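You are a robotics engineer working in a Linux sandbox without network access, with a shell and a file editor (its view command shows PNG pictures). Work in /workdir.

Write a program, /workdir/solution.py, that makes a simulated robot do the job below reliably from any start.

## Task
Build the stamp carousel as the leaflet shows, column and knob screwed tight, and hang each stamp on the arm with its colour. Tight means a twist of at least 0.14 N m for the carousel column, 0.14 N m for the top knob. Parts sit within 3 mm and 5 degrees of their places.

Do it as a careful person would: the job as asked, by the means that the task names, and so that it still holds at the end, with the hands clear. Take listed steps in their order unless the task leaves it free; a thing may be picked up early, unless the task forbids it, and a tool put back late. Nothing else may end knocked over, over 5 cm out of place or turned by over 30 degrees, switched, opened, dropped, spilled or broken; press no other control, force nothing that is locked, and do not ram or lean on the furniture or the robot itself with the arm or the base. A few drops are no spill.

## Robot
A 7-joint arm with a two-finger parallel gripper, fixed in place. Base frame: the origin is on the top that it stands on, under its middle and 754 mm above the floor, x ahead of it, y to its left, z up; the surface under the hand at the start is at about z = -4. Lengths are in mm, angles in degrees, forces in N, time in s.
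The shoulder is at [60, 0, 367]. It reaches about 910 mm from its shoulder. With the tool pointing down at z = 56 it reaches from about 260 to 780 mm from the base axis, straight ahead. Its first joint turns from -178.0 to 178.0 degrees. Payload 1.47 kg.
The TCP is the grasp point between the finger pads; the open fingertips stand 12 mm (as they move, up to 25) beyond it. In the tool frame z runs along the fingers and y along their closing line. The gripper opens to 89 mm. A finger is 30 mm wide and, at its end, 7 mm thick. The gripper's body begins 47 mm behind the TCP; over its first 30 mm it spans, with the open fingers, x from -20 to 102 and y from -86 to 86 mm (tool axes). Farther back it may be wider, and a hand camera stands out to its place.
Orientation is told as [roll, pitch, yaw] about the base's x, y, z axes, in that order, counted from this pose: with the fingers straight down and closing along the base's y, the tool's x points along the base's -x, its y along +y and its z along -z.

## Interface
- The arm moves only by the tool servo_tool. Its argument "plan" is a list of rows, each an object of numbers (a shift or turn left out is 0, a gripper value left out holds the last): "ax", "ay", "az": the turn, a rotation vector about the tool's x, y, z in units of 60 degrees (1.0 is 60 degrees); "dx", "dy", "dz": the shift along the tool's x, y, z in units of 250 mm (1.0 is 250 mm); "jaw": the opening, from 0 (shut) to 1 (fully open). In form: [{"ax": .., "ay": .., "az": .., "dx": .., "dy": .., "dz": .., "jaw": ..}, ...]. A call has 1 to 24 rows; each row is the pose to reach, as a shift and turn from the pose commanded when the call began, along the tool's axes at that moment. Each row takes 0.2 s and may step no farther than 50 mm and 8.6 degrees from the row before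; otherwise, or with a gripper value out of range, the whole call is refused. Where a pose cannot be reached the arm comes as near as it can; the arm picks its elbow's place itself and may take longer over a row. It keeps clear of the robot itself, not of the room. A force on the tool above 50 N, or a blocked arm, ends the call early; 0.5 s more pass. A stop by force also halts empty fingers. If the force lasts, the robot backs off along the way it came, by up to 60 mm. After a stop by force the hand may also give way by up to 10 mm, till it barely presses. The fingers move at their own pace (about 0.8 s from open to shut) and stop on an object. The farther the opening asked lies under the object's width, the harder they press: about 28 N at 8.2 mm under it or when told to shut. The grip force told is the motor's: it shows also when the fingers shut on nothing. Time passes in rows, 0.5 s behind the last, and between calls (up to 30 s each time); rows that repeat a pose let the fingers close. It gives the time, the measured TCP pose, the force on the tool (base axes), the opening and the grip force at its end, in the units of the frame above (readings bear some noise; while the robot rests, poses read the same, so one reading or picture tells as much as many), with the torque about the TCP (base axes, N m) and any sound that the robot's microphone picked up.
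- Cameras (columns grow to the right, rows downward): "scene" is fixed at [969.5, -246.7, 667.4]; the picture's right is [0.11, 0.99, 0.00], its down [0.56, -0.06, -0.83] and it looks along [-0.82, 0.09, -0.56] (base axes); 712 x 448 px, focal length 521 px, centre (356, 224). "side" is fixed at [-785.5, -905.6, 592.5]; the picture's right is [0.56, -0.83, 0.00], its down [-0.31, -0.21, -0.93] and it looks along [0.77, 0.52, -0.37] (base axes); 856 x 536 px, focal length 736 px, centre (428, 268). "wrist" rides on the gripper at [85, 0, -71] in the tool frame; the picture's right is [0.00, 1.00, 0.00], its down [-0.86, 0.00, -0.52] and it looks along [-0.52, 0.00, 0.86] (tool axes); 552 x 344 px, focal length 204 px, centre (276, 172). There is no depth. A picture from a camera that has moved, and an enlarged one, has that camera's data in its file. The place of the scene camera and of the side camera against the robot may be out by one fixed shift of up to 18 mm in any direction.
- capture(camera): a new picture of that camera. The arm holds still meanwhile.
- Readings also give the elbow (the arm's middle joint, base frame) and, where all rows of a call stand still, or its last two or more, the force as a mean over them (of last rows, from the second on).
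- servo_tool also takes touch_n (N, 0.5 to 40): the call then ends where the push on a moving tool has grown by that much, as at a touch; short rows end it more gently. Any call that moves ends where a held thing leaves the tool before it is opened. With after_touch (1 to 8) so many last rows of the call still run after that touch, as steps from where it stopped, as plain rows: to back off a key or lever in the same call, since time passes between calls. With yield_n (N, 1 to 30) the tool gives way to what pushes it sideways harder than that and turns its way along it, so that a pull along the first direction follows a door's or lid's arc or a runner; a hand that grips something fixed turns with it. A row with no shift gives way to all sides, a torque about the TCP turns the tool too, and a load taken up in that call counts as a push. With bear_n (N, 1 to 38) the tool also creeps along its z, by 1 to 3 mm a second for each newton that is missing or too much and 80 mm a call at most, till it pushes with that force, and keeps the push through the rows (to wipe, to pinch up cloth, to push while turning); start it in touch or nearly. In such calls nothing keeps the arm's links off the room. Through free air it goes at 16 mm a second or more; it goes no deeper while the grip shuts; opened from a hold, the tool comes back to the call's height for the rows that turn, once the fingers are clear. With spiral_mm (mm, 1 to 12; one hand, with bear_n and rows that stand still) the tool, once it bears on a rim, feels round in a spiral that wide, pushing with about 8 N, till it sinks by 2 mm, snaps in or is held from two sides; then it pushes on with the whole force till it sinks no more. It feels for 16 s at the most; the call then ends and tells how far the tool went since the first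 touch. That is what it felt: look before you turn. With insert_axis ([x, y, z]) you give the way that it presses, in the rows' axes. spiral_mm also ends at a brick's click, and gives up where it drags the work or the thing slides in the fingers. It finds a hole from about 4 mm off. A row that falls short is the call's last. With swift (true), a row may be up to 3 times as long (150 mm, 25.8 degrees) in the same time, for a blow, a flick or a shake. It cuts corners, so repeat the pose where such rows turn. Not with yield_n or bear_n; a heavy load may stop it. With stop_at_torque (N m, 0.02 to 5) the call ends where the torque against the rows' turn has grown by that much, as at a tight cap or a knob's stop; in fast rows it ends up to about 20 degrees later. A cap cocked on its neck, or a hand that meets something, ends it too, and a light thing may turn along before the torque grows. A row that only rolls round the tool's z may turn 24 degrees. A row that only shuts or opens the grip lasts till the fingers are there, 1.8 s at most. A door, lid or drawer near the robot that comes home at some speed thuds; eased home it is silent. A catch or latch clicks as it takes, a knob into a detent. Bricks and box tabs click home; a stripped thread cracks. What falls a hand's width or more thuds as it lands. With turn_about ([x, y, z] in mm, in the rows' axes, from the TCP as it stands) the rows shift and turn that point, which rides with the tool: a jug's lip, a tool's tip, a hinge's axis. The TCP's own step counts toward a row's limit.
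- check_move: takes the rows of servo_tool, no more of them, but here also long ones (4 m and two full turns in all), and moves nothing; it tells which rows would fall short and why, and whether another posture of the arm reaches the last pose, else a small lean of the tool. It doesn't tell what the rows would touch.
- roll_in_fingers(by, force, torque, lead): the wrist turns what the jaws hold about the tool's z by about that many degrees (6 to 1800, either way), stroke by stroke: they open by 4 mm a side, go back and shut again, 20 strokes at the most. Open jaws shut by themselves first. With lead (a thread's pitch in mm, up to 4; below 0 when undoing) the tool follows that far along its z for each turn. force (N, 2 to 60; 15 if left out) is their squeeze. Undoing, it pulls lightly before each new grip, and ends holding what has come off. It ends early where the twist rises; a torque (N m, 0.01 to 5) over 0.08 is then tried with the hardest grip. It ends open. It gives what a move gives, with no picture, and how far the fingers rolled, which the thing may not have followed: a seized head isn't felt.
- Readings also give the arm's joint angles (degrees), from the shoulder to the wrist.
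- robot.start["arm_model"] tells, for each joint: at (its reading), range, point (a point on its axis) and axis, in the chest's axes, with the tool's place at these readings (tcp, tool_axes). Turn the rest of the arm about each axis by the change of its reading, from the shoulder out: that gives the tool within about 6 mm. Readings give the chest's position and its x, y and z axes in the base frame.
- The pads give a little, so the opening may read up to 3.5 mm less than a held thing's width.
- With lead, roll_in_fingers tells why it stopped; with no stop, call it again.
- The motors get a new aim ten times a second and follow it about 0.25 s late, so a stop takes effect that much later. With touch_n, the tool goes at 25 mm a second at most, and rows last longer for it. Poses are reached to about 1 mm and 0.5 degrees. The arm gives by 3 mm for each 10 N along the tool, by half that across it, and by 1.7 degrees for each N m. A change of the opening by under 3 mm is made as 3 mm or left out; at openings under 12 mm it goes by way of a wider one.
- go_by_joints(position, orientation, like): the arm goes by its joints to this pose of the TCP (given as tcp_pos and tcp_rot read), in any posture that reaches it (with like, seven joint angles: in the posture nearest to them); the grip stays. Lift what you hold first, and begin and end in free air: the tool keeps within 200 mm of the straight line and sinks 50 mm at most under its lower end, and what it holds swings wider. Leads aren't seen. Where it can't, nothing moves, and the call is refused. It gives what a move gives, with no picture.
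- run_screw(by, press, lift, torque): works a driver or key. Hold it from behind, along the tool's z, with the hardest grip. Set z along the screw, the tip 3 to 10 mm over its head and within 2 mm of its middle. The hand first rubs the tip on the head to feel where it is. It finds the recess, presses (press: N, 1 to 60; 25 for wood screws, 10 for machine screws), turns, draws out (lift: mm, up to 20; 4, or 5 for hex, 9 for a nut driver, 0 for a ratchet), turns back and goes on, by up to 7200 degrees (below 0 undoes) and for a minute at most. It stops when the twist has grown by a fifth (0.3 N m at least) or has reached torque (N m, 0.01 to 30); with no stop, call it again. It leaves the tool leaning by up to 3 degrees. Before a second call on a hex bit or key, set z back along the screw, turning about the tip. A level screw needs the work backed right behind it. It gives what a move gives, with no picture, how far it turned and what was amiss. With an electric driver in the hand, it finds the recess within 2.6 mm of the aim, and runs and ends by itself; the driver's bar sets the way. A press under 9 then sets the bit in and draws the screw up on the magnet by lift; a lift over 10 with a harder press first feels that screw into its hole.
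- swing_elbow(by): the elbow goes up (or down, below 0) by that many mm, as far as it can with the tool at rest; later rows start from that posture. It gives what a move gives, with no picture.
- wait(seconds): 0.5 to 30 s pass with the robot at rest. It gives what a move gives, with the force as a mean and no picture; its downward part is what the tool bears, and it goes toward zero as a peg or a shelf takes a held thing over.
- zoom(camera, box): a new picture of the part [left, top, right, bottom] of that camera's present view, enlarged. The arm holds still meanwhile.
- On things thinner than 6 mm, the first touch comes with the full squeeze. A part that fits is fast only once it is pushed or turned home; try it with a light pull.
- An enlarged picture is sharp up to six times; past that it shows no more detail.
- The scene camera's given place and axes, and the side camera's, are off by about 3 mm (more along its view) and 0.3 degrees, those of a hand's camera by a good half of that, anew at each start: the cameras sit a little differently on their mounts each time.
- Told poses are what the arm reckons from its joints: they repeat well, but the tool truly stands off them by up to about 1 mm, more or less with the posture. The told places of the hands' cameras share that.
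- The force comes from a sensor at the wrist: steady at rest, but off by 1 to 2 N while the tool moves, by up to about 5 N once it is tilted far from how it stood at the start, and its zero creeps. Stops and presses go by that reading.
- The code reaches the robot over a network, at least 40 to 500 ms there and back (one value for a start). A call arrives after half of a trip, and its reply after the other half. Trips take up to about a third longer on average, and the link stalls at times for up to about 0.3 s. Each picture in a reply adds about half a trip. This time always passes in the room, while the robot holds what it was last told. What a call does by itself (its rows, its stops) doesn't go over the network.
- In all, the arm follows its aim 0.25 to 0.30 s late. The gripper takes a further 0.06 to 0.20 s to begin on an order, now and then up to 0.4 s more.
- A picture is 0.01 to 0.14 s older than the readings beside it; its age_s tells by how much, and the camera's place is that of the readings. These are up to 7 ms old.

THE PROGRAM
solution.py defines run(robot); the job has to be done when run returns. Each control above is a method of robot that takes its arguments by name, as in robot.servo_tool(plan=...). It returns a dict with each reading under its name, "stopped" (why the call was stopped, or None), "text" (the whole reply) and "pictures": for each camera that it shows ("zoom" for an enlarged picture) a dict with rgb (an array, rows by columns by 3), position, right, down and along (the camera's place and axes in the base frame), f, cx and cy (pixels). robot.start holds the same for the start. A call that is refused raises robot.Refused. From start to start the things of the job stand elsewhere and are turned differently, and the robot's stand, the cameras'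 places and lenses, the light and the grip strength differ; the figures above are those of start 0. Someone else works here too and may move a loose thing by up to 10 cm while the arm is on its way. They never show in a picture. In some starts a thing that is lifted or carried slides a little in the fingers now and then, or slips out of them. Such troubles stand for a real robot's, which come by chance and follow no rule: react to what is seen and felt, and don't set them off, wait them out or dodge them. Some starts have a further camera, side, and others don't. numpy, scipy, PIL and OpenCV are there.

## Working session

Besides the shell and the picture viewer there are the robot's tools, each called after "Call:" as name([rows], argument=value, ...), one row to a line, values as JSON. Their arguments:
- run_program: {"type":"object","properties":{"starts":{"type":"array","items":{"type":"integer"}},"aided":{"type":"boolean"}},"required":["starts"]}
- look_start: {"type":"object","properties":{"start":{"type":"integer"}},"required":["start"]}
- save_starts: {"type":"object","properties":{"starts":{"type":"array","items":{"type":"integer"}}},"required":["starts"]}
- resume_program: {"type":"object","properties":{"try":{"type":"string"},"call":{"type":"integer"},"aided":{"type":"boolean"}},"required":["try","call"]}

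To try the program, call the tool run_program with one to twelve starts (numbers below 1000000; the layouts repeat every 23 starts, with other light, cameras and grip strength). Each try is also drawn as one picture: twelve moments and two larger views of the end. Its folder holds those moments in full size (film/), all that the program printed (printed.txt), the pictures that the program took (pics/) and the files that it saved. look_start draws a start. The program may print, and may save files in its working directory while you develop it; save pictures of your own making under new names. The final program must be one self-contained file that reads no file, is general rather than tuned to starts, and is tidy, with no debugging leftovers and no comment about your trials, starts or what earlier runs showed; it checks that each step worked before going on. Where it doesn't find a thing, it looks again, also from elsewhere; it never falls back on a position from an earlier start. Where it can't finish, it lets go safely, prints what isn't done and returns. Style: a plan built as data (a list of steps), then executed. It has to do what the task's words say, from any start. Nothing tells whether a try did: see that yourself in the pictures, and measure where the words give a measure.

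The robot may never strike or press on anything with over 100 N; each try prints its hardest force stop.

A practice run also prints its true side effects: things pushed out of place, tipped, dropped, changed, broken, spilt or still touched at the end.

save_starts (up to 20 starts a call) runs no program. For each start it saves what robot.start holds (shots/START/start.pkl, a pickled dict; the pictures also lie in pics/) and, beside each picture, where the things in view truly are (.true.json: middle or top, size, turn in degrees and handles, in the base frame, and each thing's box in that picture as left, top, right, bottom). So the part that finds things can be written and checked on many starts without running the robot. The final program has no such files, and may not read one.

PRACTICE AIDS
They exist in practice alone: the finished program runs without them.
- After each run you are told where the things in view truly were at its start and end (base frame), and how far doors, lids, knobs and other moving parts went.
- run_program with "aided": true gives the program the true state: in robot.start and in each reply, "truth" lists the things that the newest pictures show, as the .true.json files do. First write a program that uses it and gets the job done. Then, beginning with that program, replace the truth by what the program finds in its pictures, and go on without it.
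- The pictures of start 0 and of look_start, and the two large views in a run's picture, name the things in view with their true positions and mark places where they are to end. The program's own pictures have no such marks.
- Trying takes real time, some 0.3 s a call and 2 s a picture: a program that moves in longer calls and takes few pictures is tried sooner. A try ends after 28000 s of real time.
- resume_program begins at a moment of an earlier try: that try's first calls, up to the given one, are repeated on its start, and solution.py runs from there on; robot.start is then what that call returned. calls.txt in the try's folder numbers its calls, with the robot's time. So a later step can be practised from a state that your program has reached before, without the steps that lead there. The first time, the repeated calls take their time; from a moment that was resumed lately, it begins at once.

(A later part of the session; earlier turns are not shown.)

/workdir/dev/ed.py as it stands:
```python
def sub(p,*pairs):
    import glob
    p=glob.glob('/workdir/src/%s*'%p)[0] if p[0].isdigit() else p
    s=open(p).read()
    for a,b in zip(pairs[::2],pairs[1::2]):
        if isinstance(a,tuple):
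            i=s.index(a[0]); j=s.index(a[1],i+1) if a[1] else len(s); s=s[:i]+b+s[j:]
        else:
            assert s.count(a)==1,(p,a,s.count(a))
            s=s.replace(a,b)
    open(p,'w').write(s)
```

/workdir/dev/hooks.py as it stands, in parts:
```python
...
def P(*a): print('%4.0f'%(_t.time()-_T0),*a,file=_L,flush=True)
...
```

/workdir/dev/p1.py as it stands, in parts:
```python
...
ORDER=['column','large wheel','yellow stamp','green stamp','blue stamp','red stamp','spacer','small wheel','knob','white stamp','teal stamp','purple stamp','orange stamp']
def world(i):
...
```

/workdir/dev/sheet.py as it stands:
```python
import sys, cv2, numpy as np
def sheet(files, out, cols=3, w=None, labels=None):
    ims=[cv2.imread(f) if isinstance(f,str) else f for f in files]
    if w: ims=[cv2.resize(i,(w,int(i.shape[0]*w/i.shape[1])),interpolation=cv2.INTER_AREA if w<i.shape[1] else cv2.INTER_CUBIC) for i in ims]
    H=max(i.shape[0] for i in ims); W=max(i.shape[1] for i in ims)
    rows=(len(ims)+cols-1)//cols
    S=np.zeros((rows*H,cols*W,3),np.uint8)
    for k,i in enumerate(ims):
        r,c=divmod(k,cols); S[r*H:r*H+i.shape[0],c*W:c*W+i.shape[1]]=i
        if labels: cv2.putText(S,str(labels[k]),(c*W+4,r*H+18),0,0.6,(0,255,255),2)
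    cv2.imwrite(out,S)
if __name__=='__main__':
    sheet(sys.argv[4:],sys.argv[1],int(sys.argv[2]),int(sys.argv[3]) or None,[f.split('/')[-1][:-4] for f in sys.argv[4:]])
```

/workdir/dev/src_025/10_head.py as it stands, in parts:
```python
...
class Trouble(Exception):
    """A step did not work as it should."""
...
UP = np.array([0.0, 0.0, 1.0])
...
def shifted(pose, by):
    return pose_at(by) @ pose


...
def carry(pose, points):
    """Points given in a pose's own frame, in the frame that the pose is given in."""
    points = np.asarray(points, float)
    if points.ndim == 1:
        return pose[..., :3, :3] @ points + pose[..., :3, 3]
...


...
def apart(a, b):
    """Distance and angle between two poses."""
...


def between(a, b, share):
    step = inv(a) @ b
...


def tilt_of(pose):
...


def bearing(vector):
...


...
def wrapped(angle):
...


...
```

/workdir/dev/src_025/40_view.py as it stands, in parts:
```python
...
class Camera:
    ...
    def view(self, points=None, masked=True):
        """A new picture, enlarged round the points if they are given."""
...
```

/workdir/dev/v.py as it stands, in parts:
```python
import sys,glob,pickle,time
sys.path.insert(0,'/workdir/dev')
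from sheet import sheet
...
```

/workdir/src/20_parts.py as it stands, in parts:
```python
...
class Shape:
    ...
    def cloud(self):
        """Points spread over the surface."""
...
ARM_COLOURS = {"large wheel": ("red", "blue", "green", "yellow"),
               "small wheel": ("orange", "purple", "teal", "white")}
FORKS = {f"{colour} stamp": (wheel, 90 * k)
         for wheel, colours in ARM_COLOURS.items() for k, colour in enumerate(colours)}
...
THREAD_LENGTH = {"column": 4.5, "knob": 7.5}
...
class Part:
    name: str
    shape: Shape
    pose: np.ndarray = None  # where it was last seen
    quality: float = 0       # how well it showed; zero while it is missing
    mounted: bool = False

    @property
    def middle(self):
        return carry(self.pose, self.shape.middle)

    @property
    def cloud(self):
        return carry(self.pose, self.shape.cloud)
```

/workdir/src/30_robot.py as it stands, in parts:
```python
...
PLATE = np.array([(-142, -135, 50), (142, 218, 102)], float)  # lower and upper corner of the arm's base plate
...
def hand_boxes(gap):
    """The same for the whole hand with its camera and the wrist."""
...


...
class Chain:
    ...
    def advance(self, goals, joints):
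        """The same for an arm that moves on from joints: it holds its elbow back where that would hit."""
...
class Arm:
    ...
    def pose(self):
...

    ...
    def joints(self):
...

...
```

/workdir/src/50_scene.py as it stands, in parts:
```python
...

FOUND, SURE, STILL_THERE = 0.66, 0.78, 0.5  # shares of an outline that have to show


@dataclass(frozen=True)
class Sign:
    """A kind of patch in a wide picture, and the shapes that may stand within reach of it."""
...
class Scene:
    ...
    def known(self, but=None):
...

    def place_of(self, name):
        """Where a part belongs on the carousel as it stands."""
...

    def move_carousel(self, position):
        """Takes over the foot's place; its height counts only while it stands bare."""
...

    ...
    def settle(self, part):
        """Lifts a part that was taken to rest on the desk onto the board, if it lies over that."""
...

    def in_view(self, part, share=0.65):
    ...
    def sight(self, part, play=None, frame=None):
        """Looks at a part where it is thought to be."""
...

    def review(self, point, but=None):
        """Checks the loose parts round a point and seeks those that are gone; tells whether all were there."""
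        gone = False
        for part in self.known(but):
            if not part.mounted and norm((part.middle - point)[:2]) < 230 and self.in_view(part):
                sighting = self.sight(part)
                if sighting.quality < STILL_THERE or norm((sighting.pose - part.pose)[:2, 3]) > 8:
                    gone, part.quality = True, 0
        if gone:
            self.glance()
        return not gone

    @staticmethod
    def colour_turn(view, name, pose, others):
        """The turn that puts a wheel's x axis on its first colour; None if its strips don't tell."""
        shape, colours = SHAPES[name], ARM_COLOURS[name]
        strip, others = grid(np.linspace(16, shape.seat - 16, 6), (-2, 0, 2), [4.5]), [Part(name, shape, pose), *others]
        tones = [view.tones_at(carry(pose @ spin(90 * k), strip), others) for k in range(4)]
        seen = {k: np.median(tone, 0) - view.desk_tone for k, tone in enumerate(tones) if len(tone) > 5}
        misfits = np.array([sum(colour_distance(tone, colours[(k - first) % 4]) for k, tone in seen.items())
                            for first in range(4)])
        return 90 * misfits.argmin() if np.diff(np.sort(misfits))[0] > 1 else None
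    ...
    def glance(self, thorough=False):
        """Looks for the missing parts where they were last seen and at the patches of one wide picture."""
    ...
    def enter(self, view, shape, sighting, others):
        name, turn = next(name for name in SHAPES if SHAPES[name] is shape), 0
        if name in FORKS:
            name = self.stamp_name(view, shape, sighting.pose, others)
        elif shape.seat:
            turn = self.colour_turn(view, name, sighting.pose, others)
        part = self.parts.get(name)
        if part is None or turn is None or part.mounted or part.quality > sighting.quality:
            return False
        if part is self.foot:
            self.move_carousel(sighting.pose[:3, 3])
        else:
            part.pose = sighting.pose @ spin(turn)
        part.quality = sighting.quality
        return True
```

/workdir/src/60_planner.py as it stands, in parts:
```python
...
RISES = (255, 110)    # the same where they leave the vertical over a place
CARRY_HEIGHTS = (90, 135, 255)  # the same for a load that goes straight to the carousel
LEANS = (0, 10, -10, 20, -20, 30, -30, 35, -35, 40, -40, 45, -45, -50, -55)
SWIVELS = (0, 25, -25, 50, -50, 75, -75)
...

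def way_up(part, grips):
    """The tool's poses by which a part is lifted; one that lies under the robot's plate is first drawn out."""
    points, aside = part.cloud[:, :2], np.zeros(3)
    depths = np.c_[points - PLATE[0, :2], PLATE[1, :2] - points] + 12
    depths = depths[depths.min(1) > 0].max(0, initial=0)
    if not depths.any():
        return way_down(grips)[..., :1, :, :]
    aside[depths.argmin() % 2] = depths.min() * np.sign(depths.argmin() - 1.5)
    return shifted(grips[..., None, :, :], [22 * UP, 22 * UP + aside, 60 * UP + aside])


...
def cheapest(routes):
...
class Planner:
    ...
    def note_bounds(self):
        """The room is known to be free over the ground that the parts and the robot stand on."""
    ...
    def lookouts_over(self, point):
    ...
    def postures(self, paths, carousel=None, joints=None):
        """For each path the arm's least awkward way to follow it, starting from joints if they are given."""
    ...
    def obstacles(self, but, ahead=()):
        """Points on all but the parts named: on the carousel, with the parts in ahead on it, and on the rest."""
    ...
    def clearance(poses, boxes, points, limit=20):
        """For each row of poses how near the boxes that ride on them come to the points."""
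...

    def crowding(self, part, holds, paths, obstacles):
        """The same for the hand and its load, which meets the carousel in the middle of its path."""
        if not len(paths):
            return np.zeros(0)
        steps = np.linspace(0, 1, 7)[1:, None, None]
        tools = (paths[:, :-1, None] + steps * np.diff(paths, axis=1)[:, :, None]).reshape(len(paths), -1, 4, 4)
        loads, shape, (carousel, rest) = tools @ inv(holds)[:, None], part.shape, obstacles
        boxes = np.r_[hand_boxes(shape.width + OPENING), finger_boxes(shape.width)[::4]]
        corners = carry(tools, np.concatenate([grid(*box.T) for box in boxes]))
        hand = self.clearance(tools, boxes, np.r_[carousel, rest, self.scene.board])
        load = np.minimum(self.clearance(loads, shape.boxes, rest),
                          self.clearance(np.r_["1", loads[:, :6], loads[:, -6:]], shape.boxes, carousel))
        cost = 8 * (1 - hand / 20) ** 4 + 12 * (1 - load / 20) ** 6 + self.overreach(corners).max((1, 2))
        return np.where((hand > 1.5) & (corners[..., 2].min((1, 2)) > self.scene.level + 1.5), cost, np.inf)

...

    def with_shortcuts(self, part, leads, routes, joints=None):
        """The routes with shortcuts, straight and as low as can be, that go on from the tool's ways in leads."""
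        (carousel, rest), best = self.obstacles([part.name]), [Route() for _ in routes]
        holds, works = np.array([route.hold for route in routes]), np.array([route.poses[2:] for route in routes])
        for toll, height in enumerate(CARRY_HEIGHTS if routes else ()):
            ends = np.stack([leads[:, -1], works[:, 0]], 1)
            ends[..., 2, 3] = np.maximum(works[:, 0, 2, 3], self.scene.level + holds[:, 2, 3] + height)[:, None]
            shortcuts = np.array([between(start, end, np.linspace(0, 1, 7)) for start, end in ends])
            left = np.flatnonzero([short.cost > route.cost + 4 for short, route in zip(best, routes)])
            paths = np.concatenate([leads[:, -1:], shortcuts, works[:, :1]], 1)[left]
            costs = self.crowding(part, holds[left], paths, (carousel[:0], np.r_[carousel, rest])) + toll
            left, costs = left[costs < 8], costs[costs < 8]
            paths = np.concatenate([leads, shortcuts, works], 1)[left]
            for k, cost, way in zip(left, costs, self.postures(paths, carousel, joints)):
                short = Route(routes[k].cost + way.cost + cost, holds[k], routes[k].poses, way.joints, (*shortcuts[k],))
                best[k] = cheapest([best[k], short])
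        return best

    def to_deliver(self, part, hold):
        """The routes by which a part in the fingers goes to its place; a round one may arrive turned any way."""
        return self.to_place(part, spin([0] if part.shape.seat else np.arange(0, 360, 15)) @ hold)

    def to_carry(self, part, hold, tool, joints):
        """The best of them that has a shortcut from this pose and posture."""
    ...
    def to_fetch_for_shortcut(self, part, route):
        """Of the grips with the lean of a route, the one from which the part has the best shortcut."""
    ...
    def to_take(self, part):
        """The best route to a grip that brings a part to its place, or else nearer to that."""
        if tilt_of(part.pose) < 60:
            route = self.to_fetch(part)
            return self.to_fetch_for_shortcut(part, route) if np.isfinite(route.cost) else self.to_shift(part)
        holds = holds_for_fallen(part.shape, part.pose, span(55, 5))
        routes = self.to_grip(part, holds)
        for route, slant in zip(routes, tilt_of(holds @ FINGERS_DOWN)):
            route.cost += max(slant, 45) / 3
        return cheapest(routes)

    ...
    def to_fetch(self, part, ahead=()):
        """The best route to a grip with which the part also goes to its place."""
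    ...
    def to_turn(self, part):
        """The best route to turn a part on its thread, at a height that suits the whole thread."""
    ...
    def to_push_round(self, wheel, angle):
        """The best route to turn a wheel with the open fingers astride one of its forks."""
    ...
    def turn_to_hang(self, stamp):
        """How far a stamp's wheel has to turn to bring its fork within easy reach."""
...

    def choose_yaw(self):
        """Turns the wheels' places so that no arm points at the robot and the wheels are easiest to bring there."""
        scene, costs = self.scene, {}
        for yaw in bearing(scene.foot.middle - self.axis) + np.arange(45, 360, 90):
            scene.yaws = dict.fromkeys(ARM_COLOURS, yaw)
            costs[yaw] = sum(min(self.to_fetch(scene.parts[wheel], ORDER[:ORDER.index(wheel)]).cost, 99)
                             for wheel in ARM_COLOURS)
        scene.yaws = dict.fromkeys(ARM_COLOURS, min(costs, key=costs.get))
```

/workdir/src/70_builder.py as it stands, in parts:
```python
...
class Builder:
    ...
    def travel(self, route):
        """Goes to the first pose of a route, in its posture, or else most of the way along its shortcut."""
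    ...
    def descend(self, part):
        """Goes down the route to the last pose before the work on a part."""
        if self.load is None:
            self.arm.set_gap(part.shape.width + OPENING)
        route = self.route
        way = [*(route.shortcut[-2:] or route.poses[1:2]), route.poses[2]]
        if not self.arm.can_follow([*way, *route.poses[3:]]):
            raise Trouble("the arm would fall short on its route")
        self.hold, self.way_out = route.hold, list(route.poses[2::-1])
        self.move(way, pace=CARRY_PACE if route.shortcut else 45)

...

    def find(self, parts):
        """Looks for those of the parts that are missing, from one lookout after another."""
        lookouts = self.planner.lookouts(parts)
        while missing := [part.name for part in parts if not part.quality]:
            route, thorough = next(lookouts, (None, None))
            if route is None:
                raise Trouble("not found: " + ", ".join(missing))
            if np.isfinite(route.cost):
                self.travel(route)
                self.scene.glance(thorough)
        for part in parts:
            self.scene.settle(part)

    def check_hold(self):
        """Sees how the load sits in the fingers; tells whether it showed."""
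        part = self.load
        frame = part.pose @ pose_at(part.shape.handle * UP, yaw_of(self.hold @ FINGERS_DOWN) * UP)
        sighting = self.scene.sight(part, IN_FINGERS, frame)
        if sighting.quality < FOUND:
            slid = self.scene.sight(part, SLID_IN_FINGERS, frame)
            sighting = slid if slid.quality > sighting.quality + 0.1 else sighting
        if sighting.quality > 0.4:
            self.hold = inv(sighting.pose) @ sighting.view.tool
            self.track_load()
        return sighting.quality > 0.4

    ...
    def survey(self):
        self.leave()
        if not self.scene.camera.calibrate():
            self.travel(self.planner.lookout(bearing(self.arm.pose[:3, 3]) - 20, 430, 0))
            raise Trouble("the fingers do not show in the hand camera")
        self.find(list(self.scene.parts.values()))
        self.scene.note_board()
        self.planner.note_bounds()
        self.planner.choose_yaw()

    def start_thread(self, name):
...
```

```bash
cd /workdir; cp -r src dev/src_028; cat > /tmp/e1.py <<'E'
import sys; sys.path.insert(0,'/workdir/dev')
from ed import sub
sub('20','''    pose: np.ndarray = None  # where it was last seen
    quality: float = 0       # how well it showed; zero while it is missing
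''','''    pose: np.ndarray = None       # where it was last seen
    quality: float = 0            # how well it showed; zero while it is missing
    seen_from: np.ndarray = None  # the tool's pose when it was found
''',
'''        return carry(self.pose, self.shape.cloud)
''','''        return carry(self.pose, self.shape.cloud)

    def encloses(self, point):
        local, boxes = carry(inv(self.pose), point), self.shape.boxes
        return np.all((boxes[:, 0] < local) & (local < boxes[:, 1]), axis=1).any()
''')
sub('50',('    def review(self','    @staticmethod\n    def colour_turn'),'''    def stays(self, part, least=STILL_THERE):
        sighting = self.sight(part)
        return sighting.quality >= least and norm((sighting.pose - part.pose)[:2, 3]) <= 8

    def review(self, point, but=None):
        """Checks the loose parts round a point and seeks those that are gone; tells whether all were there."""
        near = [part for part in self.known(but) if not part.mounted and norm((part.middle - point)[:2]) < 230]
        gone = [part for part in near if self.in_view(part) and not self.stays(part)]
        for part in gone:
            part.quality = 0
        if gone:
            self.glance()
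        return not gone

''',
'''        part.quality = sighting.quality
        return True
''','''        part.quality, part.seen_from = sighting.quality, view.tool
        for faint in self.known():
            if faint.quality < SURE and any(other.encloses(faint.middle) for other in self.known(faint)):
                faint.quality = 0
        return part.quality > 0
''',
'FOUND, SURE, STILL_THERE = 0.66, 0.78, 0.5 ','SURE, FOUND, CONFIRMED, STILL_THERE = 0.78, 0.66, 0.6, 0.5 ')
sub('70',('    def find(self','    def check_hold'),'''    def confirm(self, part):
        """Tells whether a part that showed only faintly stays in place when seen from another side."""
        if part.quality < SURE:
            P('CONFIRM', part.name, '%.2f' % part.quality)  #DEV
            part.quality = SURE
            for lookout in self.planner.lookouts_over(part.middle):
                if apart(lookout.poses[0], part.seen_from)[0] > 120:
                    self.travel(lookout)
                    if self.scene.in_view(part):
                        part.quality = SURE * self.scene.stays(part, CONFIRMED)
                        P('CONFIRMED', part.quality)  #DEV
                        if part.quality:
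                            break
        return part.quality > 0

    def find(self, parts):
        """Looks for those of the parts that are missing, from one lookout after another."""
        lookouts = self.planner.lookouts(parts)
        while not all(part.quality for part in parts) or not all(map(self.confirm, parts)):
            route, thorough = next(lookouts, (None, None))
            if route is None:
                raise Trouble("not found: " + ", ".join(part.name for part in parts if not part.quality))
            if np.isfinite(route.cost):
                self.travel(route)
                self.scene.glance(thorough)
        for part in parts:
            self.scene.settle(part)

''',
'''        self.planner.note_bounds()
        self.planner.choose_yaw()
''','''        self.planner.note_bounds()
''',
'''        route = self.route
        way = [*(route.shortcut[-2:] or route.poses[1:2]), route.poses[2]]
''','''        route = self.route
        way = [*(route.shortcut[-2:] or route.poses[1:2]), route.poses[2]]
''')
sub('60','''CARRY_HEIGHTS = (90, 135, 255)  # the same for a load that goes straight to the carousel
''','''LIFT = 24.0           # by which a part is taken off the desk or its peg
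CARRY_HEIGHTS = ((LIFT, 135), (90, 135), (LIFT, 255), (90, 255), (255, 255))  # of a load, far from and near its place
''',
('def way_up','@dataclass\nclass Route'),'''def way_up(part, grips):
    """The tool's poses by which a part is lifted; one that lies under the robot's plate is also drawn out."""
    points, aside = part.cloud[:, :2], np.zeros(3)
    depths = np.c_[points - PLATE[0, :2], PLATE[1, :2] - points] + 12
    depths = depths[depths.min(1) > 0].max(0, initial=0)
    aside[depths.argmin() % 2] = depths.min() * np.sign(depths.argmin() - 1.5)
    return shifted(grips[..., None, :, :], [LIFT * UP, LIFT * UP + aside][:1 + depths.any()])


''',
'''    def crowding(self, part, holds, paths, obstacles):''','''    def crowding(self, part, holds, paths, obstacles, margin=0):''',
('        hand = self.clearance(tools','        cost = 8 *'),'''        limit, off_work = 20 + margin, np.r_["1", loads[:, :6], loads[:, -6:]]
        hand = self.clearance(tools, boxes, np.r_[carousel, rest, self.scene.board], limit) - margin
        load = np.minimum(self.clearance(loads, shape.boxes, rest, limit),
                          self.clearance(off_work, shape.boxes, carousel, limit)) - margin
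''',
('    def with_shortcuts','    def to_deliver'),'''    def with_shortcuts(self, part, leads, routes, joints=None):
        """The routes with shortcuts, straight and as low as can be, that go on from the tool's ways in leads."""
        if not routes:
            return []
        (carousel, rest), best = self.obstacles([part.name]), [Route() for _ in routes]
        everything = carousel[:0], np.r_[carousel, rest, self.scene.board]
        holds, works = np.array([route.hold for route in routes]), np.array([route.poses[2:] for route in routes])
        lines = np.array([way_across(start, end) for start, end in zip(leads[:, -1], works[:, 0])])
        for far, near in CARRY_HEIGHTS:
            shortcuts, floor = lines.copy(), self.scene.level + holds[:, None, 2, 3]
            shortcuts[:, :-3, 2, 3] = np.maximum(leads[:, -1:, 2, 3], floor + far)
            shortcuts[:, -3:, 2, 3] = np.maximum(works[:, :1, 2, 3], floor + near)
            left = np.flatnonzero([short.cost > route.cost + 4 for short, route in zip(best, routes)])
            costs = self.crowding(part, holds[left], shortcuts[left], everything, 6) + (2 * far + near - 183) / 130
            left, costs = left[costs < 9], costs[costs < 9]
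            paths = np.concatenate([leads, shortcuts, works], 1)[left]
            for k, cost, way in zip(left, costs, self.postures(paths, carousel, joints)):
                short = Route(routes[k].cost + way.cost + cost, holds[k], routes[k].poses, way.joints, (*shortcuts[k],))
                best[k] = cheapest([best[k], short])
        return best

''',
'@dataclass\nclass Route','''def way_across(start, end):
    """Poses on the straight way from start to end; the one where a load rises, near the end, comes twice."""
    rise = 1 - 130 / max(norm((end - start)[:2, 3]), 130)
    return between(start, end, np.r_[np.linspace(0, rise, 5), np.linspace(rise, 1, 3)])


@dataclass
class Route''',
'''        if tilt_of(part.pose) < 60:
            route = self.to_fetch(part)
''','''        if tilt_of(part.pose) < 60:
            if part.shape.seat:
                self.choose_yaw()
            route = self.to_fetch(part)
''',
('    def choose_yaw',None),'''    def choose_yaw(self):
        """Turns the places of the loose wheels by the quarter turns that make them easiest to bring there.

        No arm of the large wheel is to point at the robot, and the small wheel had best lie as the large one does.
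        """
        scene, costs = self.scene, {}
        loose = [wheel for wheel in ARM_COLOURS if not scene.parts[wheel].mounted]
        bound = "large wheel" not in loose
        yaw = scene.yaws["large wheel"] if bound else bearing(scene.foot.middle - self.axis) + 45
        for turn in (0, 90, -90, 180):
            scene.yaws.update(dict.fromkeys(loose, yaw + turn))
            routes = [self.to_fetch(scene.parts[wheel], ORDER[:ORDER.index(wheel)]) for wheel in loose]
            costs[yaw + turn] = bound * abs(turn) / 10 + routes[0].cost + sum(min(route.cost, 20) for route in routes[1:])
        scene.yaws.update(dict.fromkeys(loose, min(costs, key=costs.get)))
        P('YAW', {round(k): round(v) if v < 999 else v for k, v in costs.items()})  #DEV


''')
E
python /tmp/e1.py; cat > dev/p5.py <<'E'
from p1 import *
for i in map(int,sys.argv[1:]):
    sc,pl=world(i); t0=time.time(); d=sc.foot.middle-pl.axis
    sc.yaws=dict.fromkeys(ARM_COLOURS,bearing(d)+45); both=all(sc.parts[w].quality for w in ARM_COLOURS)
    row=[]
    for n in ORDER:
        p=sc.parts[n]
        if p.quality:
            if p.shape.seat and both: pl.choose_yaw()
            if n=='small wheel' and abs(wrapped(np.ptp(list(sc.yaws.values()))))>1: row.append('OFF')
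            if n in FORKS and (a:=pl.turn_to_hang(p)):
                w=FORKS[n][0]; row.append('<%d:%.0f>'%(a,pl.to_push_round(sc.parts[w],a).cost)); sc.yaws[w]+=a
                if w=='large wheel': sc.yaws['small wheel']+=a
                sc.move_carousel(sc.foot.pose[:3,3])
            r=pl.to_fetch(p)
            if r.cost<99:
                r2=pl.to_fetch_for_shortcut(p,r)
                j=r2.joints[None].copy()
                for g in r2.poses[1:-2]: j,_=pl.chain.advance(g[None],j)
                c=pl.to_carry(p,r2.hold,r2.poses[-3],j[0])
                h=[int(c.shortcut[k][2,3]-c.hold[2,3]-sc.level+1) for k in (0,-1)] if c.shortcut else None
                row.append(n[:2]+(':%s%s'%('LMH'[(h[0]>60)+(h[0]>150)],'+'*(h[1]>250)) if h else ':-')+('(%.0f/%.0f)'%(r.cost,c.cost) if r.cost>9 else ''))
            else: row.append(n[:3]+' XX')
        p.quality=1; p.mounted=True; p.pose=sc.place_of(n)
        if n in THREAD_LENGTH: row.append('T%.0f'%pl.to_turn(p).cost)
    print(i,'r%.0f'%(norm(d[:2])),' '.join(row),'%.0fs'%(time.time()-t0),flush=True)
E
cat dev/v.py | head -12; cd dev; (OMP_NUM_THREADS=1 python p5.py 0 2 4 9 & OMP_NUM_THREADS=1 python p5.py 10 16 18 19; wait) 2>&1 | grep -v YAW
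```

```text
import sys,glob,pickle,time
sys.path.insert(0,'/workdir/dev')
from sheet import sheet
import numpy as np
np.set_printoptions(precision=2,suppress=True,linewidth=170)
exec(compile(''.join(open(f).read() for f in sorted(glob.glob('/workdir/src/*.py'))),'sol','exec'))
RUNS={int(f.split('start')[1].split('/')[0]):f for f in sorted(glob.glob('/workdir/runs/011_start*/views.pkl'))}
def data(i):
    out,tr,st=pickle.load(open(RUNS[i],'rb'))
    class R: start=st
    mount=inv(Arm(R).pose)@camera_pose(st['pictures']['wrist'])
    return out,tr,st,mount
Traceback (most recent call last):
  File "/workdir/dev/p5.py", line 9, in <module>
    if p.shape.seat and both: pl.choose_yaw()
                              ~~~~~~~~~~~~~^^
  File "sol", line 1410, in choose_yaw
NameError: name 'P' is not defined. Did you mean: 'UP'?
Traceback (most recent call last):
  File "/workdir/dev/p5.py", line 9, in <module>
    if p.shape.seat and both: pl.choose_yaw()
                              ~~~~~~~~~~~~~^^
  File "sol", line 1410, in choose_yaw
NameError: name 'P' is not defined. Did you mean: 'UP'?
```

```bash
cd /workdir/dev; sed -i 's/^import numpy as np$/import numpy as np\ndef P(*a): pass/' v.py; (OMP_NUM_THREADS=1 python p5.py 0 2 4 9 & OMP_NUM_THREADS=1 python p5.py 10 16 18 19; wait) 2>&1
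```

```text
0 r230 co:M T2 la:L+ ye:L gr:L bl:H+ re:H+ sp:H+ sm:H+ kn:H+ T6 wh:L+ te:M+ pu:H+ or:M+ 68s
10 r182 co:M T6 la:L+(15/4) <45:1> ye:M <-45:1> gr:H+ bl:H+ re:M sp:M+ sm:H+ kn:M+ T5 wh:L+ te:H+ pu:H+ or:L+ 102s
2 r231 co:H+ T2 la:H+(22/10) ye:M gr:H+ bl:H+ re:M sp:H+ sm:H+ kn:H+(19/8) T5 wh:M+ te:H+ pu:L+ or:L+ 77s
16 r205 co:M T4 la:- ye:M gr:M <45:2> bl:M <-45:2> re:H+ sp:M+ sm:H+ kn:H+ T5 wh:M+ te:L+ pu:H+ or:H+ 89s
4 r338 co:M T1 la:H+ ye:L gr:H+ bl:H+ re:L sp:M+ sm:H+ kn:H+ T4 wh:L+ te:H+ pu:H+ or:L+ 72s
18 r218 co:H+ T2 la:L+ ye:L <45:1> gr:L <-45:1> bl:H+ re:H+ sp:H+ sm:M kn:M+(14/7) T5 wh:M+ te:M+ pu:H+ or:M+ 90s
9 r423 co:M T1 la:M+ ye:L gr:H+ bl:- re:L sp:M+ sm:L kn:H+ T4 wh:L+ te:L+ pu:H+ or:L+ 70s
19 r299 co:M T1 la:H+ ye:H+ gr:H+ bl:L re:L sp:M+ sm:M+ kn:H+ T4 wh:H+ te:L+ pu:L+ or:L+ 64s
```

```bash
cd /workdir; cat > /tmp/e2.py <<'E'
import sys; sys.path.insert(0,'/workdir/dev')
from ed import sub
sub('60',('CARRY_HEIGHTS = ','LEANS = '),'',
('def way_across','@dataclass\nclass Route'),'',
', obstacles, margin=0):',', obstacles):',
('        limit, off_work','        cost = 8 *'),'''        hand = self.clearance(tools, boxes, np.r_[carousel, rest, self.scene.board])
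        load = np.minimum(self.clearance(loads, shape.boxes, rest),
                          self.clearance(np.r_["1", loads[:, :6], loads[:, -6:]], shape.boxes, carousel))
''',
('    def with_shortcuts','    def to_deliver'),'''    def low_way(self, part, hold, start, end, points):
        """The tool's poses straight from start to over end, rising only as hand and load must to clear the points."""
        way, height = between(start, end, np.linspace(0, 1, 7)), start[2, 3]
        for pose, onward in itertools.pairwise(way):
            leg = between(pose, onward, np.linspace(0, 1, 5))[None]
            for height in np.arange(height, start[2, 3] + RISES[0], 35):
                leg[..., 2, 3] = height
                if (self.clearance(leg @ inv(hold), part.shape.boxes, points) > 15
                        and self.clearance(leg, hand_boxes(part.shape.width), points) > 12):
                    break
            pose[2, 3] = height
        way[-1, 2, 3] = max(height, end[2, 3])
        return way

    def with_shortcuts(self, part, leads, routes, joints=None):
        """The routes with shortcuts that go on from the tool's ways in leads."""
        if not routes:
            return []
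        carousel, rest = self.obstacles([part.name])
        points = np.r_[carousel, rest, self.scene.board]
        holds, works = np.array([route.hold for route in routes]), np.array([route.poses[2:] for route in routes])
        ways = np.array([self.low_way(part, *ends, points) for ends in zip(holds, leads[:, -1], works[:, 0])])
        costs = self.crowding(part, holds, ways, (carousel[:0], points)) + (ways - leads[:, -1:])[..., 2, 3].mean(1) / 60
        arms = self.postures(np.concatenate([leads, ways, works], 1), carousel, joints)
        return [Route(route.cost + arm.cost + cost, route.hold, route.poses, arm.joints, (*way,))
                if cost < 10 and np.isfinite(arm.cost) else Route()
                for route, way, cost, arm in zip(routes, ways, costs, arms)]

''')
E
python /tmp/e2.py; cd dev; python - <<'E'
from ed import sub
sub('p5.py',("                h=[int","            else: row"),'''                row.append(n[:2]+':'+''.join('%d'%((s[2,3]-c.hold[2,3]-sc.level-20)/35) for s in c.shortcut)+('(%.0f/%.0f)'%(r.cost,c.cost) if r.cost>9 else ''))
''')
E
(OMP_NUM_THREADS=1 python p5.py 0 2 4 9 & OMP_NUM_THREADS=1 python p5.py 10 16 18 19; wait) 2>&1
```

```text
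0 r230 co:1111111 T2 la:0017777 ye:0000033 gr:0001133 bl:0224777 re:0044444 sp:1112366 sm:0044677 kn:1111677 T6 wh:0124666 te:0000366 pu:2466666 or:0003666 65s
10 r182 co:1111111 T6 la:0113777(15/5) <45:1> ye:0001133 <-45:1> gr:0034444 bl:0233333 re:0222333 sp:1111366 sm:0346777 kn:1111577 T5 wh:0003366 te:0034666 pu:0003666 or:0034666 103s
2 r231 co:3333333 T2 la:1667777(22/9) ye:0022233 gr:0134444 bl:0266666 re:0002233 sp:1111366 sm:0444777 kn:3333677(19/8) T5 wh:2222366 te:0006777 pu:0333666 or:0000366 74s
16 r205 co:1111111 T4 la: ye:0222233 gr:0022233 <45:2> bl:0222233 <-45:2> re:0334444 sp:1111366 sm:0445777 kn: T5 wh:0146666 te:0000266 pu:2567777 or:0046777 81s
4 r338 co:1111111 T1 la:4567777 ye:0000133 gr:0003666 bl:3477777 re:0000033 sp:1111366 sm:0046777 kn:1112677 T4 wh:0013466 te:0003777 pu:0367777 or:0001366 62s
18 r218 co:3333333 T2 la:0017777 ye:0000033 <45:1> gr:0222233 <-45:1> bl:0344444 re:0004444 sp:1112366 sm:0244777 kn:1112677(14/7) T5 wh:0022266 te:0022366 pu:0046777 or:0246666 76s
9 r423 co:1111111 T1 la:0045777 ye:0000333 gr:2222444 bl:0224777 re:0000033 sp:1111366 sm:0004677 kn:1112677 T4 wh:0000066 te:0144666 pu:0366666 or:0000266 62s
19 r299 co:1111111 T1 la:5567777 ye:0222777 gr:0013444 bl:0000333 re:0002233 sp:1111366 sm:0034777 kn:1112677 T4 wh:1116777 te:0000366 pu:0133666 or:0000366 46s
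```

```bash
cd /workdir; ./mk; tail -3 solution.py | cut -c1-100
```

```text
    P('STATE',k,'call',_N[0])
_wrap(Planner,'to_carry',lambda r,pl,part,*a:P('  carry cost %.1f'%r.cost,*(('h %.0f'%(r.shortcut[0]
_wrap(Planner,'to_push_round',lambda r,pl,part,a:_route(r,pl,part))
```

Call:
run_program(starts=[100,101,102,103,106,108,110,114])

```text
start 100: the program ran to its end; ended at 967 s after 596 calls; force stops 0; side effects: none; picture: runs/029_start100/film.png
truly, at the start (base frame, mm): carousel foot middle [330.0, 111.0, 10.0], turned -53.0 degrees; spacer tube middle [67.0, 337.0, 44.0], turned -63.0 degrees; round stamp middle [400.0, -149.0, 30.0], turned 122.0 degrees; round stamp middle [300.0, -54.0, 30.0], turned 5.0 degrees; round stamp middle [431.0, -205.0, 30.0], turned -52.0 degrees; round stamp middle [307.0, -137.0, 30.0], turned -117.0 degrees; large wheel middle [207.0, 249.0, 7.0], turned -42.0 degrees; round stamp middle [532.0, -231.0, 30.0], turned -32.0 degrees; round stamp middle [430.0, -300.0, 30.0], turned -167.0 degrees; round stamp middle [540.0, -357.0, 30.0], turned -31.0 degrees; round stamp middle [493.0, -257.0, 30.0], turned -70.0 degrees; small wheel middle [500.0, -88.0, 7.0], turned -65.0 degrees; carousel column middle [13.0, 310.0, 109.0], turned -63.0 degrees; top knob middle [130.0, 474.0, 7.0], turned -73.0 degrees; leaflet middle [357.0, 404.0, 129.0], turned -52.0 degrees; peg board middle [67.0, 337.0, 12.0], turned -63.0 degrees
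truly, at the end (base frame, mm): carousel foot middle [331.0, 111.0, 10.0], turned -54.0 degrees; spacer tube middle [331.0, 111.0, 149.0], turned -124.0 degrees; round stamp middle [387.0, 81.0, 82.0], turned 81.0 degrees; round stamp middle [360.0, 168.0, 82.0], turned 148.0 degrees; round stamp middle [273.0, 140.0, 82.0], turned -11.0 degrees; round stamp middle [301.0, 54.0, 82.0], turned -39.0 degrees; large wheel middle [330.0, 111.0, 102.0], turned -27.0 degrees; round stamp middle [366.0, 92.0, 176.0], turned 108.0 degrees; round stamp middle [350.0, 146.0, 176.0], turned -78.0 degrees; round stamp middle [295.0, 130.0, 176.0], turned -105.0 degrees; round stamp middle [312.0, 75.0, 176.0], turned -66.0 degrees; small wheel middle [331.0, 111.0, 196.0], turned -28.0 degrees; carousel column middle [331.0, 111.0, 117.0], turned 123.0 degrees; top knob middle [331.0, 111.0, 219.0], turned -8.0 degrees; leaflet middle [357.0, 404.0, 129.0], turned -52.0 degrees
truly, parts that move: neighbouring cable flap turns from 0 (shut) to 105 (open) degrees: 95.6 at the start, 95.6 to 95.6 on the way, 95.6 at the end

start 101: the program ran to its end; ended at 1394 s after 633 calls; force stops 0; side effects: none; picture: runs/029_start101/film.png
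truly, at the start (base frame, mm): carousel foot middle [436.0, -194.0, 13.0], turned -53.0 degrees; spacer tube middle [226.0, 128.0, 47.0], turned -63.0 degrees; round stamp middle [658.0, -445.0, 33.0], turned 127.0 degrees; round stamp middle [470.0, -561.0, 33.0], turned 38.0 degrees; round stamp middle [736.0, -478.0, 33.0], turned -127.0 degrees; round stamp middle [635.0, -178.0, 33.0], turned 115.0 degrees; large wheel middle [272.0, -57.0, 10.0], turned -23.0 degrees; round stamp middle [584.0, -423.0, 33.0], turned -96.0 degrees; round stamp middle [345.0, -330.0, 33.0], turned 177.0 degrees; round stamp middle [482.0, -374.0, 33.0], turned 90.0 degrees; round stamp middle [728.0, -409.0, 33.0], turned 37.0 degrees; small wheel middle [672.0, -298.0, 10.0], turned 42.0 degrees; carousel column middle [172.0, 101.0, 111.0], turned -63.0 degrees; top knob middle [308.0, 201.0, 10.0], turned -128.0 degrees; leaflet middle [499.0, 169.0, 132.0], turned -52.0 degrees; peg board middle [226.0, 128.0, 15.0], turned -63.0 degrees
truly, at the end (base frame, mm): carousel foot middle [437.0, -194.0, 13.0], turned -54.0 degrees; spacer tube middle [437.0, -194.0, 152.0], turned -140.0 degrees; round stamp middle [500.0, -180.0, 85.0], turned -6.0 degrees; round stamp middle [424.0, -131.0, 85.0], turned -84.0 degrees; round stamp middle [374.0, -207.0, 85.0], turned -29.0 degrees; round stamp middle [450.0, -256.0, 85.0], turned -172.0 degrees; large wheel middle [437.0, -194.0, 105.0], turned 12.0 degrees; round stamp middle [476.0, -186.0, 179.0], turned -63.0 degrees; round stamp middle [429.0, -154.0, 179.0], turned 156.0 degrees; round stamp middle [398.0, -202.0, 179.0], turned 134.0 degrees; round stamp middle [445.0, -234.0, 179.0], turned 163.0 degrees; small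 wheel middle [437.0, -194.0, 199.0], turned 12.0 degrees; carousel column middle [437.0, -194.0, 120.0], turned 111.0 degrees; top knob middle [437.0, -194.0, 222.0], turned -136.0 degrees
truly, parts that move: neighbouring cable flap turns from 0 (shut) to 105 (open) degrees: 94.1 at the start, 94.1 to 94.1 on the way, 94.1 at the end
hang the red stamp - the red stamp is not where it was

start 102: the program ran to its end; ended at 1315 s after 611 calls; force stops 0; side effects: none; picture: runs/029_start102/film.png
truly, at the start (base frame, mm): carousel foot middle [240.0, -23.0, 5.0], turned -78.0 degrees; spacer tube middle [214.0, 340.0, 39.0], turned -83.0 degrees; round stamp middle [61.0, -216.0, 25.0], turned -122.0 degrees; round stamp middle [170.0, -244.0, 25.0], turned -71.0 degrees; round stamp middle [248.0, -265.0, 25.0], turned -111.0 degrees; round stamp middle [408.0, -475.0, 25.0], turned -144.0 degrees; large wheel middle [221.0, 179.0, 2.0], turned -62.0 degrees; round stamp middle [174.0, -145.0, 25.0], turned 133.0 degrees; round stamp middle [283.0, -389.0, 25.0], turned -66.0 degrees; round stamp middle [134.0, -331.0, 25.0], turned 42.0 degrees; round stamp middle [385.0, -305.0, 25.0], turned -114.0 degrees; small wheel middle [373.0, -193.0, 2.0], turned -62.0 degrees; carousel column middle [154.0, 333.0, 103.0], turned -83.0 degrees; top knob middle [318.0, 435.0, 2.0], turned -109.0 degrees; leaflet middle [483.0, 259.0, 124.0], turned -85.0 degrees; peg board middle [214.0, 340.0, 7.0], turned -83.0 degrees
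truly, at the end (base frame, mm): carousel foot middle [241.0, -23.0, 5.0], turned -83.0 degrees; spacer tube middle [240.0, -23.0, 144.0], turned -178.0 degrees; round stamp middle [272.0, -79.0, 77.0], turned -65.0 degrees; round stamp middle [297.0, 8.0, 77.0], turned 35.0 degrees; round stamp middle [209.0, 33.0, 77.0], turned -22.0 degrees; round stamp middle [185.0, -55.0, 77.0], turned 59.0 degrees; large wheel middle [241.0, -24.0, 97.0], turned -60.0 degrees; round stamp middle [261.0, -58.0, 171.0], turned 125.0 degrees; round stamp middle [276.0, -3.0, 171.0], turned 1.0 degrees; round stamp middle [221.0, 11.0, 171.0], turned -21.0 degrees; round stamp middle [206.0, -44.0, 171.0], turned -2.0 degrees; small wheel middle [241.0, -24.0, 191.0], turned -60.0 degrees; carousel column middle [241.0, -23.0, 112.0], turned 84.0 degrees; top knob middle [241.0, -23.0, 214.0], turned 103.0 degrees
truly, parts that move: neighbouring cable flap turns from 0 (shut) to 105 (open) degrees: 100 at the start, 100 to 100 on the way, 100 at the end

start 103: the program ran to its end; ended at 982 s after 627 calls; force stops 0; side effects: none; picture: runs/029_start103/film.png
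truly, at the start (base frame, mm): carousel foot middle [203.0, -202.0, 4.0], turned -99.0 degrees; spacer tube middle [301.0, 171.0, 38.0], turned -95.0 degrees; round stamp middle [336.0, -199.0, 24.0], turned 151.0 degrees; round stamp middle [158.0, -544.0, 24.0], turned 29.0 degrees; round stamp middle [147.0, -349.0, 24.0], turned -52.0 degrees; round stamp middle [134.0, -634.0, 24.0], turned -118.0 degrees; large wheel middle [244.0, -1.0, 1.0], turned 148.0 degrees; round stamp middle [88.0, -558.0, 24.0], turned -151.0 degrees; round stamp middle [217.0, -621.0, 24.0], turned 166.0 degrees; round stamp middle [256.0, -532.0, 24.0], turned -80.0 degrees; round stamp middle [165.0, -409.0, 24.0], turned 82.0 degrees; small wheel middle [304.0, -428.0, 1.0], turned -101.0 degrees; carousel column middle [241.0, 175.0, 102.0], turned -95.0 degrees; top knob middle [288.0, 214.0, 7.0], turned 100.0 degrees
truly, at the end (base frame, mm): carousel foot middle [201.0, -205.0, 4.0], turned -106.0 degrees; spacer tube middle [201.0, -206.0, 143.0], turned -11.0 degrees; round stamp middle [263.0, -223.0, 76.0], turned -102.0 degrees; round stamp middle [219.0, -144.0, 76.0], turned 86.0 degrees; round stamp middle [139.0, -188.0, 76.0], turned -99.0 degrees; round stamp middle [184.0, -268.0, 76.0], turned 153.0 degrees; large wheel middle [201.0, -206.0, 96.0], turned -16.0 degrees; round stamp middle [240.0, -216.0, 170.0], turned -175.0 degrees; round stamp middle [212.0, -167.0, 170.0], turned -80.0 degrees; round stamp middle [162.0, -194.0, 170.0], turned -5.0 degrees; round stamp middle [191.0, -244.0, 170.0], turned 68.0 degrees; small wheel middle [202.0, -205.0, 190.0], turned -16.0 degrees; carousel column middle [201.0, -205.0, 110.0], turned 25.0 degrees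; top knob middle [201.0, -205.0, 213.0], turned -173.0 degrees
truly, parts that move: neighbouring cable flap turns from 0 (shut) to 105 (open) degrees: 100 at the start, 100 to 100 on the way, 100 at the end
hang the yellow stamp - the yellow stamp is not where it was

start 106: the program ran to its end; ended at 1029 s after 580 calls; force stops 0; side effects: none; picture: runs/029_start106/film.png
truly, at the start (base frame, mm): carousel foot middle [274.0, -86.0, 13.0], turned -98.0 degrees; spacer tube middle [277.0, 287.0, 47.0], turned -102.0 degrees; round stamp middle [177.0, -438.0, 32.0], turned 77.0 degrees; round stamp middle [57.0, -276.0, 32.0], turned 63.0 degrees; round stamp middle [182.0, -222.0, 32.0], turned 159.0 degrees; round stamp middle [294.0, -361.0, 32.0], turned 134.0 degrees; large wheel middle [260.0, 120.0, 10.0], turned -72.0 degrees; round stamp middle [223.0, -479.0, 32.0], turned 63.0 degrees; round stamp middle [241.0, -435.0, 32.0], turned 158.0 degrees; round stamp middle [190.0, -340.0, 32.0], turned -134.0 degrees; round stamp middle [303.0, -483.0, 32.0], turned 89.0 degrees; small wheel middle [300.0, -256.0, 10.0], turned 90.0 degrees; carousel column middle [219.0, 299.0, 111.0], turned -102.0 degrees; top knob middle [348.0, 314.0, 16.0], turned -53.0 degrees; leaflet middle [528.0, 129.0, 131.0], turned -100.0 degrees; peg board middle [277.0, 287.0, 14.0], turned -102.0 degrees
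truly, at the end (base frame, mm): carousel foot middle [275.0, -89.0, 13.0], turned -99.0 degrees; spacer tube middle [275.0, -89.0, 152.0], turned -179.0 degrees; round stamp middle [254.0, -29.0, 85.0], turned 118.0 degrees; round stamp middle [214.0, -110.0, 85.0], turned 36.0 degrees; round stamp middle [296.0, -150.0, 85.0], turned 116.0 degrees; round stamp middle [336.0, -68.0, 85.0], turned 81.0 degrees; large wheel middle [275.0, -89.0, 105.0], turned 109.0 degrees; round stamp middle [260.0, -52.0, 179.0], turned -36.0 degrees; round stamp middle [238.0, -104.0, 179.0], turned 131.0 degrees; round stamp middle [290.0, -126.0, 179.0], turned -108.0 degrees; round stamp middle [312.0, -74.0, 179.0], turned -96.0 degrees; small wheel middle [275.0, -89.0, 199.0], turned 112.0 degrees; carousel column middle [275.0, -89.0, 119.0], turned 69.0 degrees; top knob middle [275.0, -89.0, 222.0], turned 53.0 degrees
truly, parts that move: neighbouring cable flap turns from 0 (shut) to 105 (open) degrees: 92 at the start, 92 to 92 on the way, 92 at the end

start 108: the program ran to its end; ended at 1151 s after 639 calls; force stops 0; side effects: none; picture: runs/029_start108/film.png
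truly, at the start (base frame, mm): carousel foot middle [234.0, -108.0, 6.0], turned -74.0 degrees; spacer tube middle [264.0, 269.0, 40.0], turned -88.0 degrees; round stamp middle [42.0, -236.0, 25.0], turned 29.0 degrees; round stamp middle [390.0, -456.0, 25.0], turned -122.0 degrees; round stamp middle [9.0, -374.0, 25.0], turned -114.0 degrees; round stamp middle [281.0, -506.0, 25.0], turned 157.0 degrees; large wheel middle [252.0, 113.0, 3.0], turned -65.0 degrees; round stamp middle [142.0, -307.0, 25.0], turned 74.0 degrees; round stamp middle [399.0, -80.0, 25.0], turned 5.0 degrees; round stamp middle [287.0, -370.0, 25.0], turned 0.0 degrees; round stamp middle [227.0, -296.0, 25.0], turned -103.0 degrees; small wheel middle [341.0, -270.0, 3.0], turned -3.0 degrees; carousel column middle [204.0, 267.0, 104.0], turned -88.0 degrees; top knob middle [237.0, 324.0, 2.0], turned 83.0 degrees; leaflet middle [501.0, 167.0, 124.0], turned -88.0 degrees; peg board middle [264.0, 269.0, 7.0], turned -88.0 degrees
truly, at the end (base frame, mm): carousel foot middle [237.0, -108.0, 6.0], turned -77.0 degrees; spacer tube middle [237.0, -107.0, 145.0], turned 104.0 degrees; round stamp middle [225.0, -44.0, 78.0], turned 112.0 degrees; round stamp middle [174.0, -119.0, 78.0], turned -45.0 degrees; round stamp middle [249.0, -170.0, 78.0], turned -176.0 degrees; round stamp middle [300.0, -95.0, 78.0], turned 88.0 degrees; large wheel middle [237.0, -107.0, 98.0], turned 101.0 degrees; round stamp middle [230.0, -67.0, 172.0], turned 84.0 degrees; round stamp middle [198.0, -114.0, 172.0], turned 142.0 degrees; round stamp middle [244.0, -148.0, 172.0], turned -66.0 degrees; round stamp middle [277.0, -101.0, 172.0], turned -44.0 degrees; small wheel middle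 [237.0, -107.0, 192.0], turned 99.0 degrees; carousel column middle [237.0, -108.0, 112.0], turned 67.0 degrees; top knob middle [237.0, -108.0, 215.0], turned -121.0 degrees
truly, parts that move: neighbouring cable flap turns from 0 (shut) to 105 (open) degrees: 96.6 at the start, 96.6 to 96.6 on the way, 96.6 at the end
slide on the large wheel - the large wheel is not where it was

start 110: the program ran to its end; ended at 1045 s after 683 calls; force stops 0; side effects: none; picture: runs/029_start110/film.png
truly, at the start (base frame, mm): carousel foot middle [261.0, -84.0, 14.0], turned -86.0 degrees; spacer tube middle [202.0, 292.0, 48.0], turned -86.0 degrees; round stamp middle [78.0, -401.0, 33.0], turned 97.0 degrees; round stamp middle [195.0, -234.0, 33.0], turned -86.0 degrees; round stamp middle [134.0, -297.0, 33.0], turned -23.0 degrees; round stamp middle [417.0, -353.0, 33.0], turned -177.0 degrees; large wheel middle [229.0, 135.0, 11.0], turned -55.0 degrees; round stamp middle [278.0, -263.0, 33.0], turned -90.0 degrees; round stamp middle [219.0, -302.0, 33.0], turned 28.0 degrees; round stamp middle [320.0, -477.0, 33.0], turned -66.0 degrees; round stamp middle [137.0, -459.0, 33.0], turned 107.0 degrees; small wheel middle [403.0, -242.0, 11.0], turned -20.0 degrees; carousel column middle [142.0, 287.0, 112.0], turned -86.0 degrees; top knob middle [218.0, 341.0, 10.0], turned -151.0 degrees
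truly, at the end (base frame, mm): carousel foot middle [262.0, -86.0, 14.0], turned -87.0 degrees; spacer tube middle [262.0, -86.0, 153.0], turned -42.0 degrees; round stamp middle [232.0, -143.0, 86.0], turned 113.0 degrees; round stamp middle [319.0, -116.0, 86.0], turned -24.0 degrees; round stamp middle [292.0, -30.0, 86.0], turned -57.0 degrees; round stamp middle [205.0, -56.0, 86.0], turned 46.0 degrees; large wheel middle [262.0, -86.0, 106.0], turned -118.0 degrees; round stamp middle [242.0, -122.0, 180.0], turned 37.0 degrees; round stamp middle [297.0, -106.0, 180.0], turned 72.0 degrees; round stamp middle [281.0, -51.0, 180.0], turned -58.0 degrees; round stamp middle [226.0, -67.0, 180.0], turned 27.0 degrees; small wheel middle [262.0, -86.0, 200.0], turned -119.0 degrees; carousel column middle [262.0, -86.0, 120.0], turned 24.0 degrees; top knob middle [262.0, -86.0, 223.0], turned -26.0 degrees
truly, parts that move: neighbouring cable flap turns from 0 (shut) to 105 (open) degrees: 97.7 at the start, 97.7 to 97.7 on the way, 97.7 at the end
slide on the large wheel - the large wheel is not where it was

start 114: the program ran to its end; ended at 960 s after 579 calls; force stops 0; side effects: none; picture: runs/029_start114/film.png
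truly, at the start (base frame, mm): carousel foot middle [259.0, -29.0, 7.0], turned -95.0 degrees; spacer tube middle [292.0, 320.0, 41.0], turned -95.0 degrees; round stamp middle [-9.0, -168.0, 26.0], turned -91.0 degrees; round stamp middle [351.0, -148.0, 26.0], turned 87.0 degrees; round stamp middle [260.0, -518.0, 26.0], turned 131.0 degrees; round stamp middle [189.0, -145.0, 26.0], turned -85.0 degrees; large wheel middle [267.0, 162.0, 4.0], turned -70.0 degrees; round stamp middle [126.0, -204.0, 26.0], turned -79.0 degrees; round stamp middle [141.0, -322.0, 26.0], turned 102.0 degrees; round stamp middle [145.0, -456.0, 26.0], turned 39.0 degrees; round stamp middle [328.0, -468.0, 26.0], turned 22.0 degrees; small wheel middle [331.0, -317.0, 4.0], turned -30.0 degrees; carousel column middle [232.0, 326.0, 105.0], turned -95.0 degrees; top knob middle [286.0, 380.0, 3.0], turned -168.0 degrees; neighbouring cable flap middle [527.0, -293.0, 32.0], turned to 88.3 degrees (shut 0.0, open 105.0)
truly, at the end (base frame, mm): carousel foot middle [260.0, -31.0, 7.0], turned -97.0 degrees; spacer tube middle [260.0, -32.0, 146.0], turned 135.0 degrees; round stamp middle [224.0, 22.0, 79.0], turned 45.0 degrees; round stamp middle [207.0, -67.0, 79.0], turned 156.0 degrees; round stamp middle [296.0, -84.0, 79.0], turned 34.0 degrees; round stamp middle [314.0, 4.0, 79.0], turned 4.0 degrees; large wheel middle [260.0, -31.0, 99.0], turned 124.0 degrees; round stamp middle [238.0, 2.0, 173.0], turned -56.0 degrees; round stamp middle [226.0, -53.0, 173.0], turned -170.0 degrees; round stamp middle [282.0, -66.0, 173.0], turned -28.0 degrees; round stamp middle [294.0, -9.0, 173.0], turned 82.0 degrees; small wheel middle [260.0, -31.0, 193.0], turned 123.0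 degrees; carousel column middle [260.0, -31.0, 113.0], turned 89.0 degrees; top knob middle [260.0, -31.0, 216.0], turned -29.0 degrees
truly, parts that move: neighbouring cable flap turns from 0 (shut) to 105 (open) degrees: 88.3 at the start, 88.3 to 88.3 on the way, 88.3 at the end
```

```bash
cd /workdir; cat > st <<'E'
#!/bin/bash
# one line per run: twists, confirmations, lag, turned, troubles
for d in runs/$1_*; do echo "${d#runs/} $(grep -E 'TWIST|CONFIRM|LAG|TURNED|FEEL|END' $d/log.txt | sed -E 's/^ *[0-9]+ //; s/TWIST.* ([0-9.]+) *\]/T\1/; s/CONFIRMED (.*)/=\1/; s/CONFIRM (...).* ([0-9.]+)/\1\2/; s/(LAG -?[0-9]+\..).*/\1/; s/TURNED (.).*wheel (-?[0-9]+)[.0-9]* (-?[0-9]+).*/\1\2>\3/; s/FEEL.*/feel/; s/END cpu ([0-9]+).*/cpu\1/' | tr '\n' ' ')"; done
E
chmod +x st; ./st 029; grep -h -i "sound\|crack\|thud" runs/029*/log.txt | cut -c1-200 | head -5
```

```text
029_start100 col0.66 =0.78 spa0.76 =0.78 red0.74 =0.78 T0.21 feel feel T0.23 LAG 0.7 cpu141 
029_start101 T0.23 feel feel T0.22 LAG 0.3 cpu400 
029_start102 col0.73 =0.78 spa0.71 =0.78 tea0.74 =0.78 T0.24 feel l45>45 l-45>-45 feel T0.24 LAG -0.5 cpu146 
029_start103 spa0.73 =0.78 T0.21 feel feel feel T0.22 LAG 0.3 cpu145 
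029_start106 col0.74 =0.78 spa0.71 =0.78 T0.24 feel feel feel T0.21 LAG -2.7 cpu110 
029_start108 T0.23 l45>46 l-45>-45 feel feel T0.23 LAG 1.5 cpu154 
029_start110 col0.68 =0.78 T0.26 feel l45>45 feel feel feel feel T0.22 LAG 0.8 cpu183 
029_start114 foo0.78 =0.78 col0.72 =0.78 T0.21 feel feel feel T0.22 LAG 1.0 cpu117 
```

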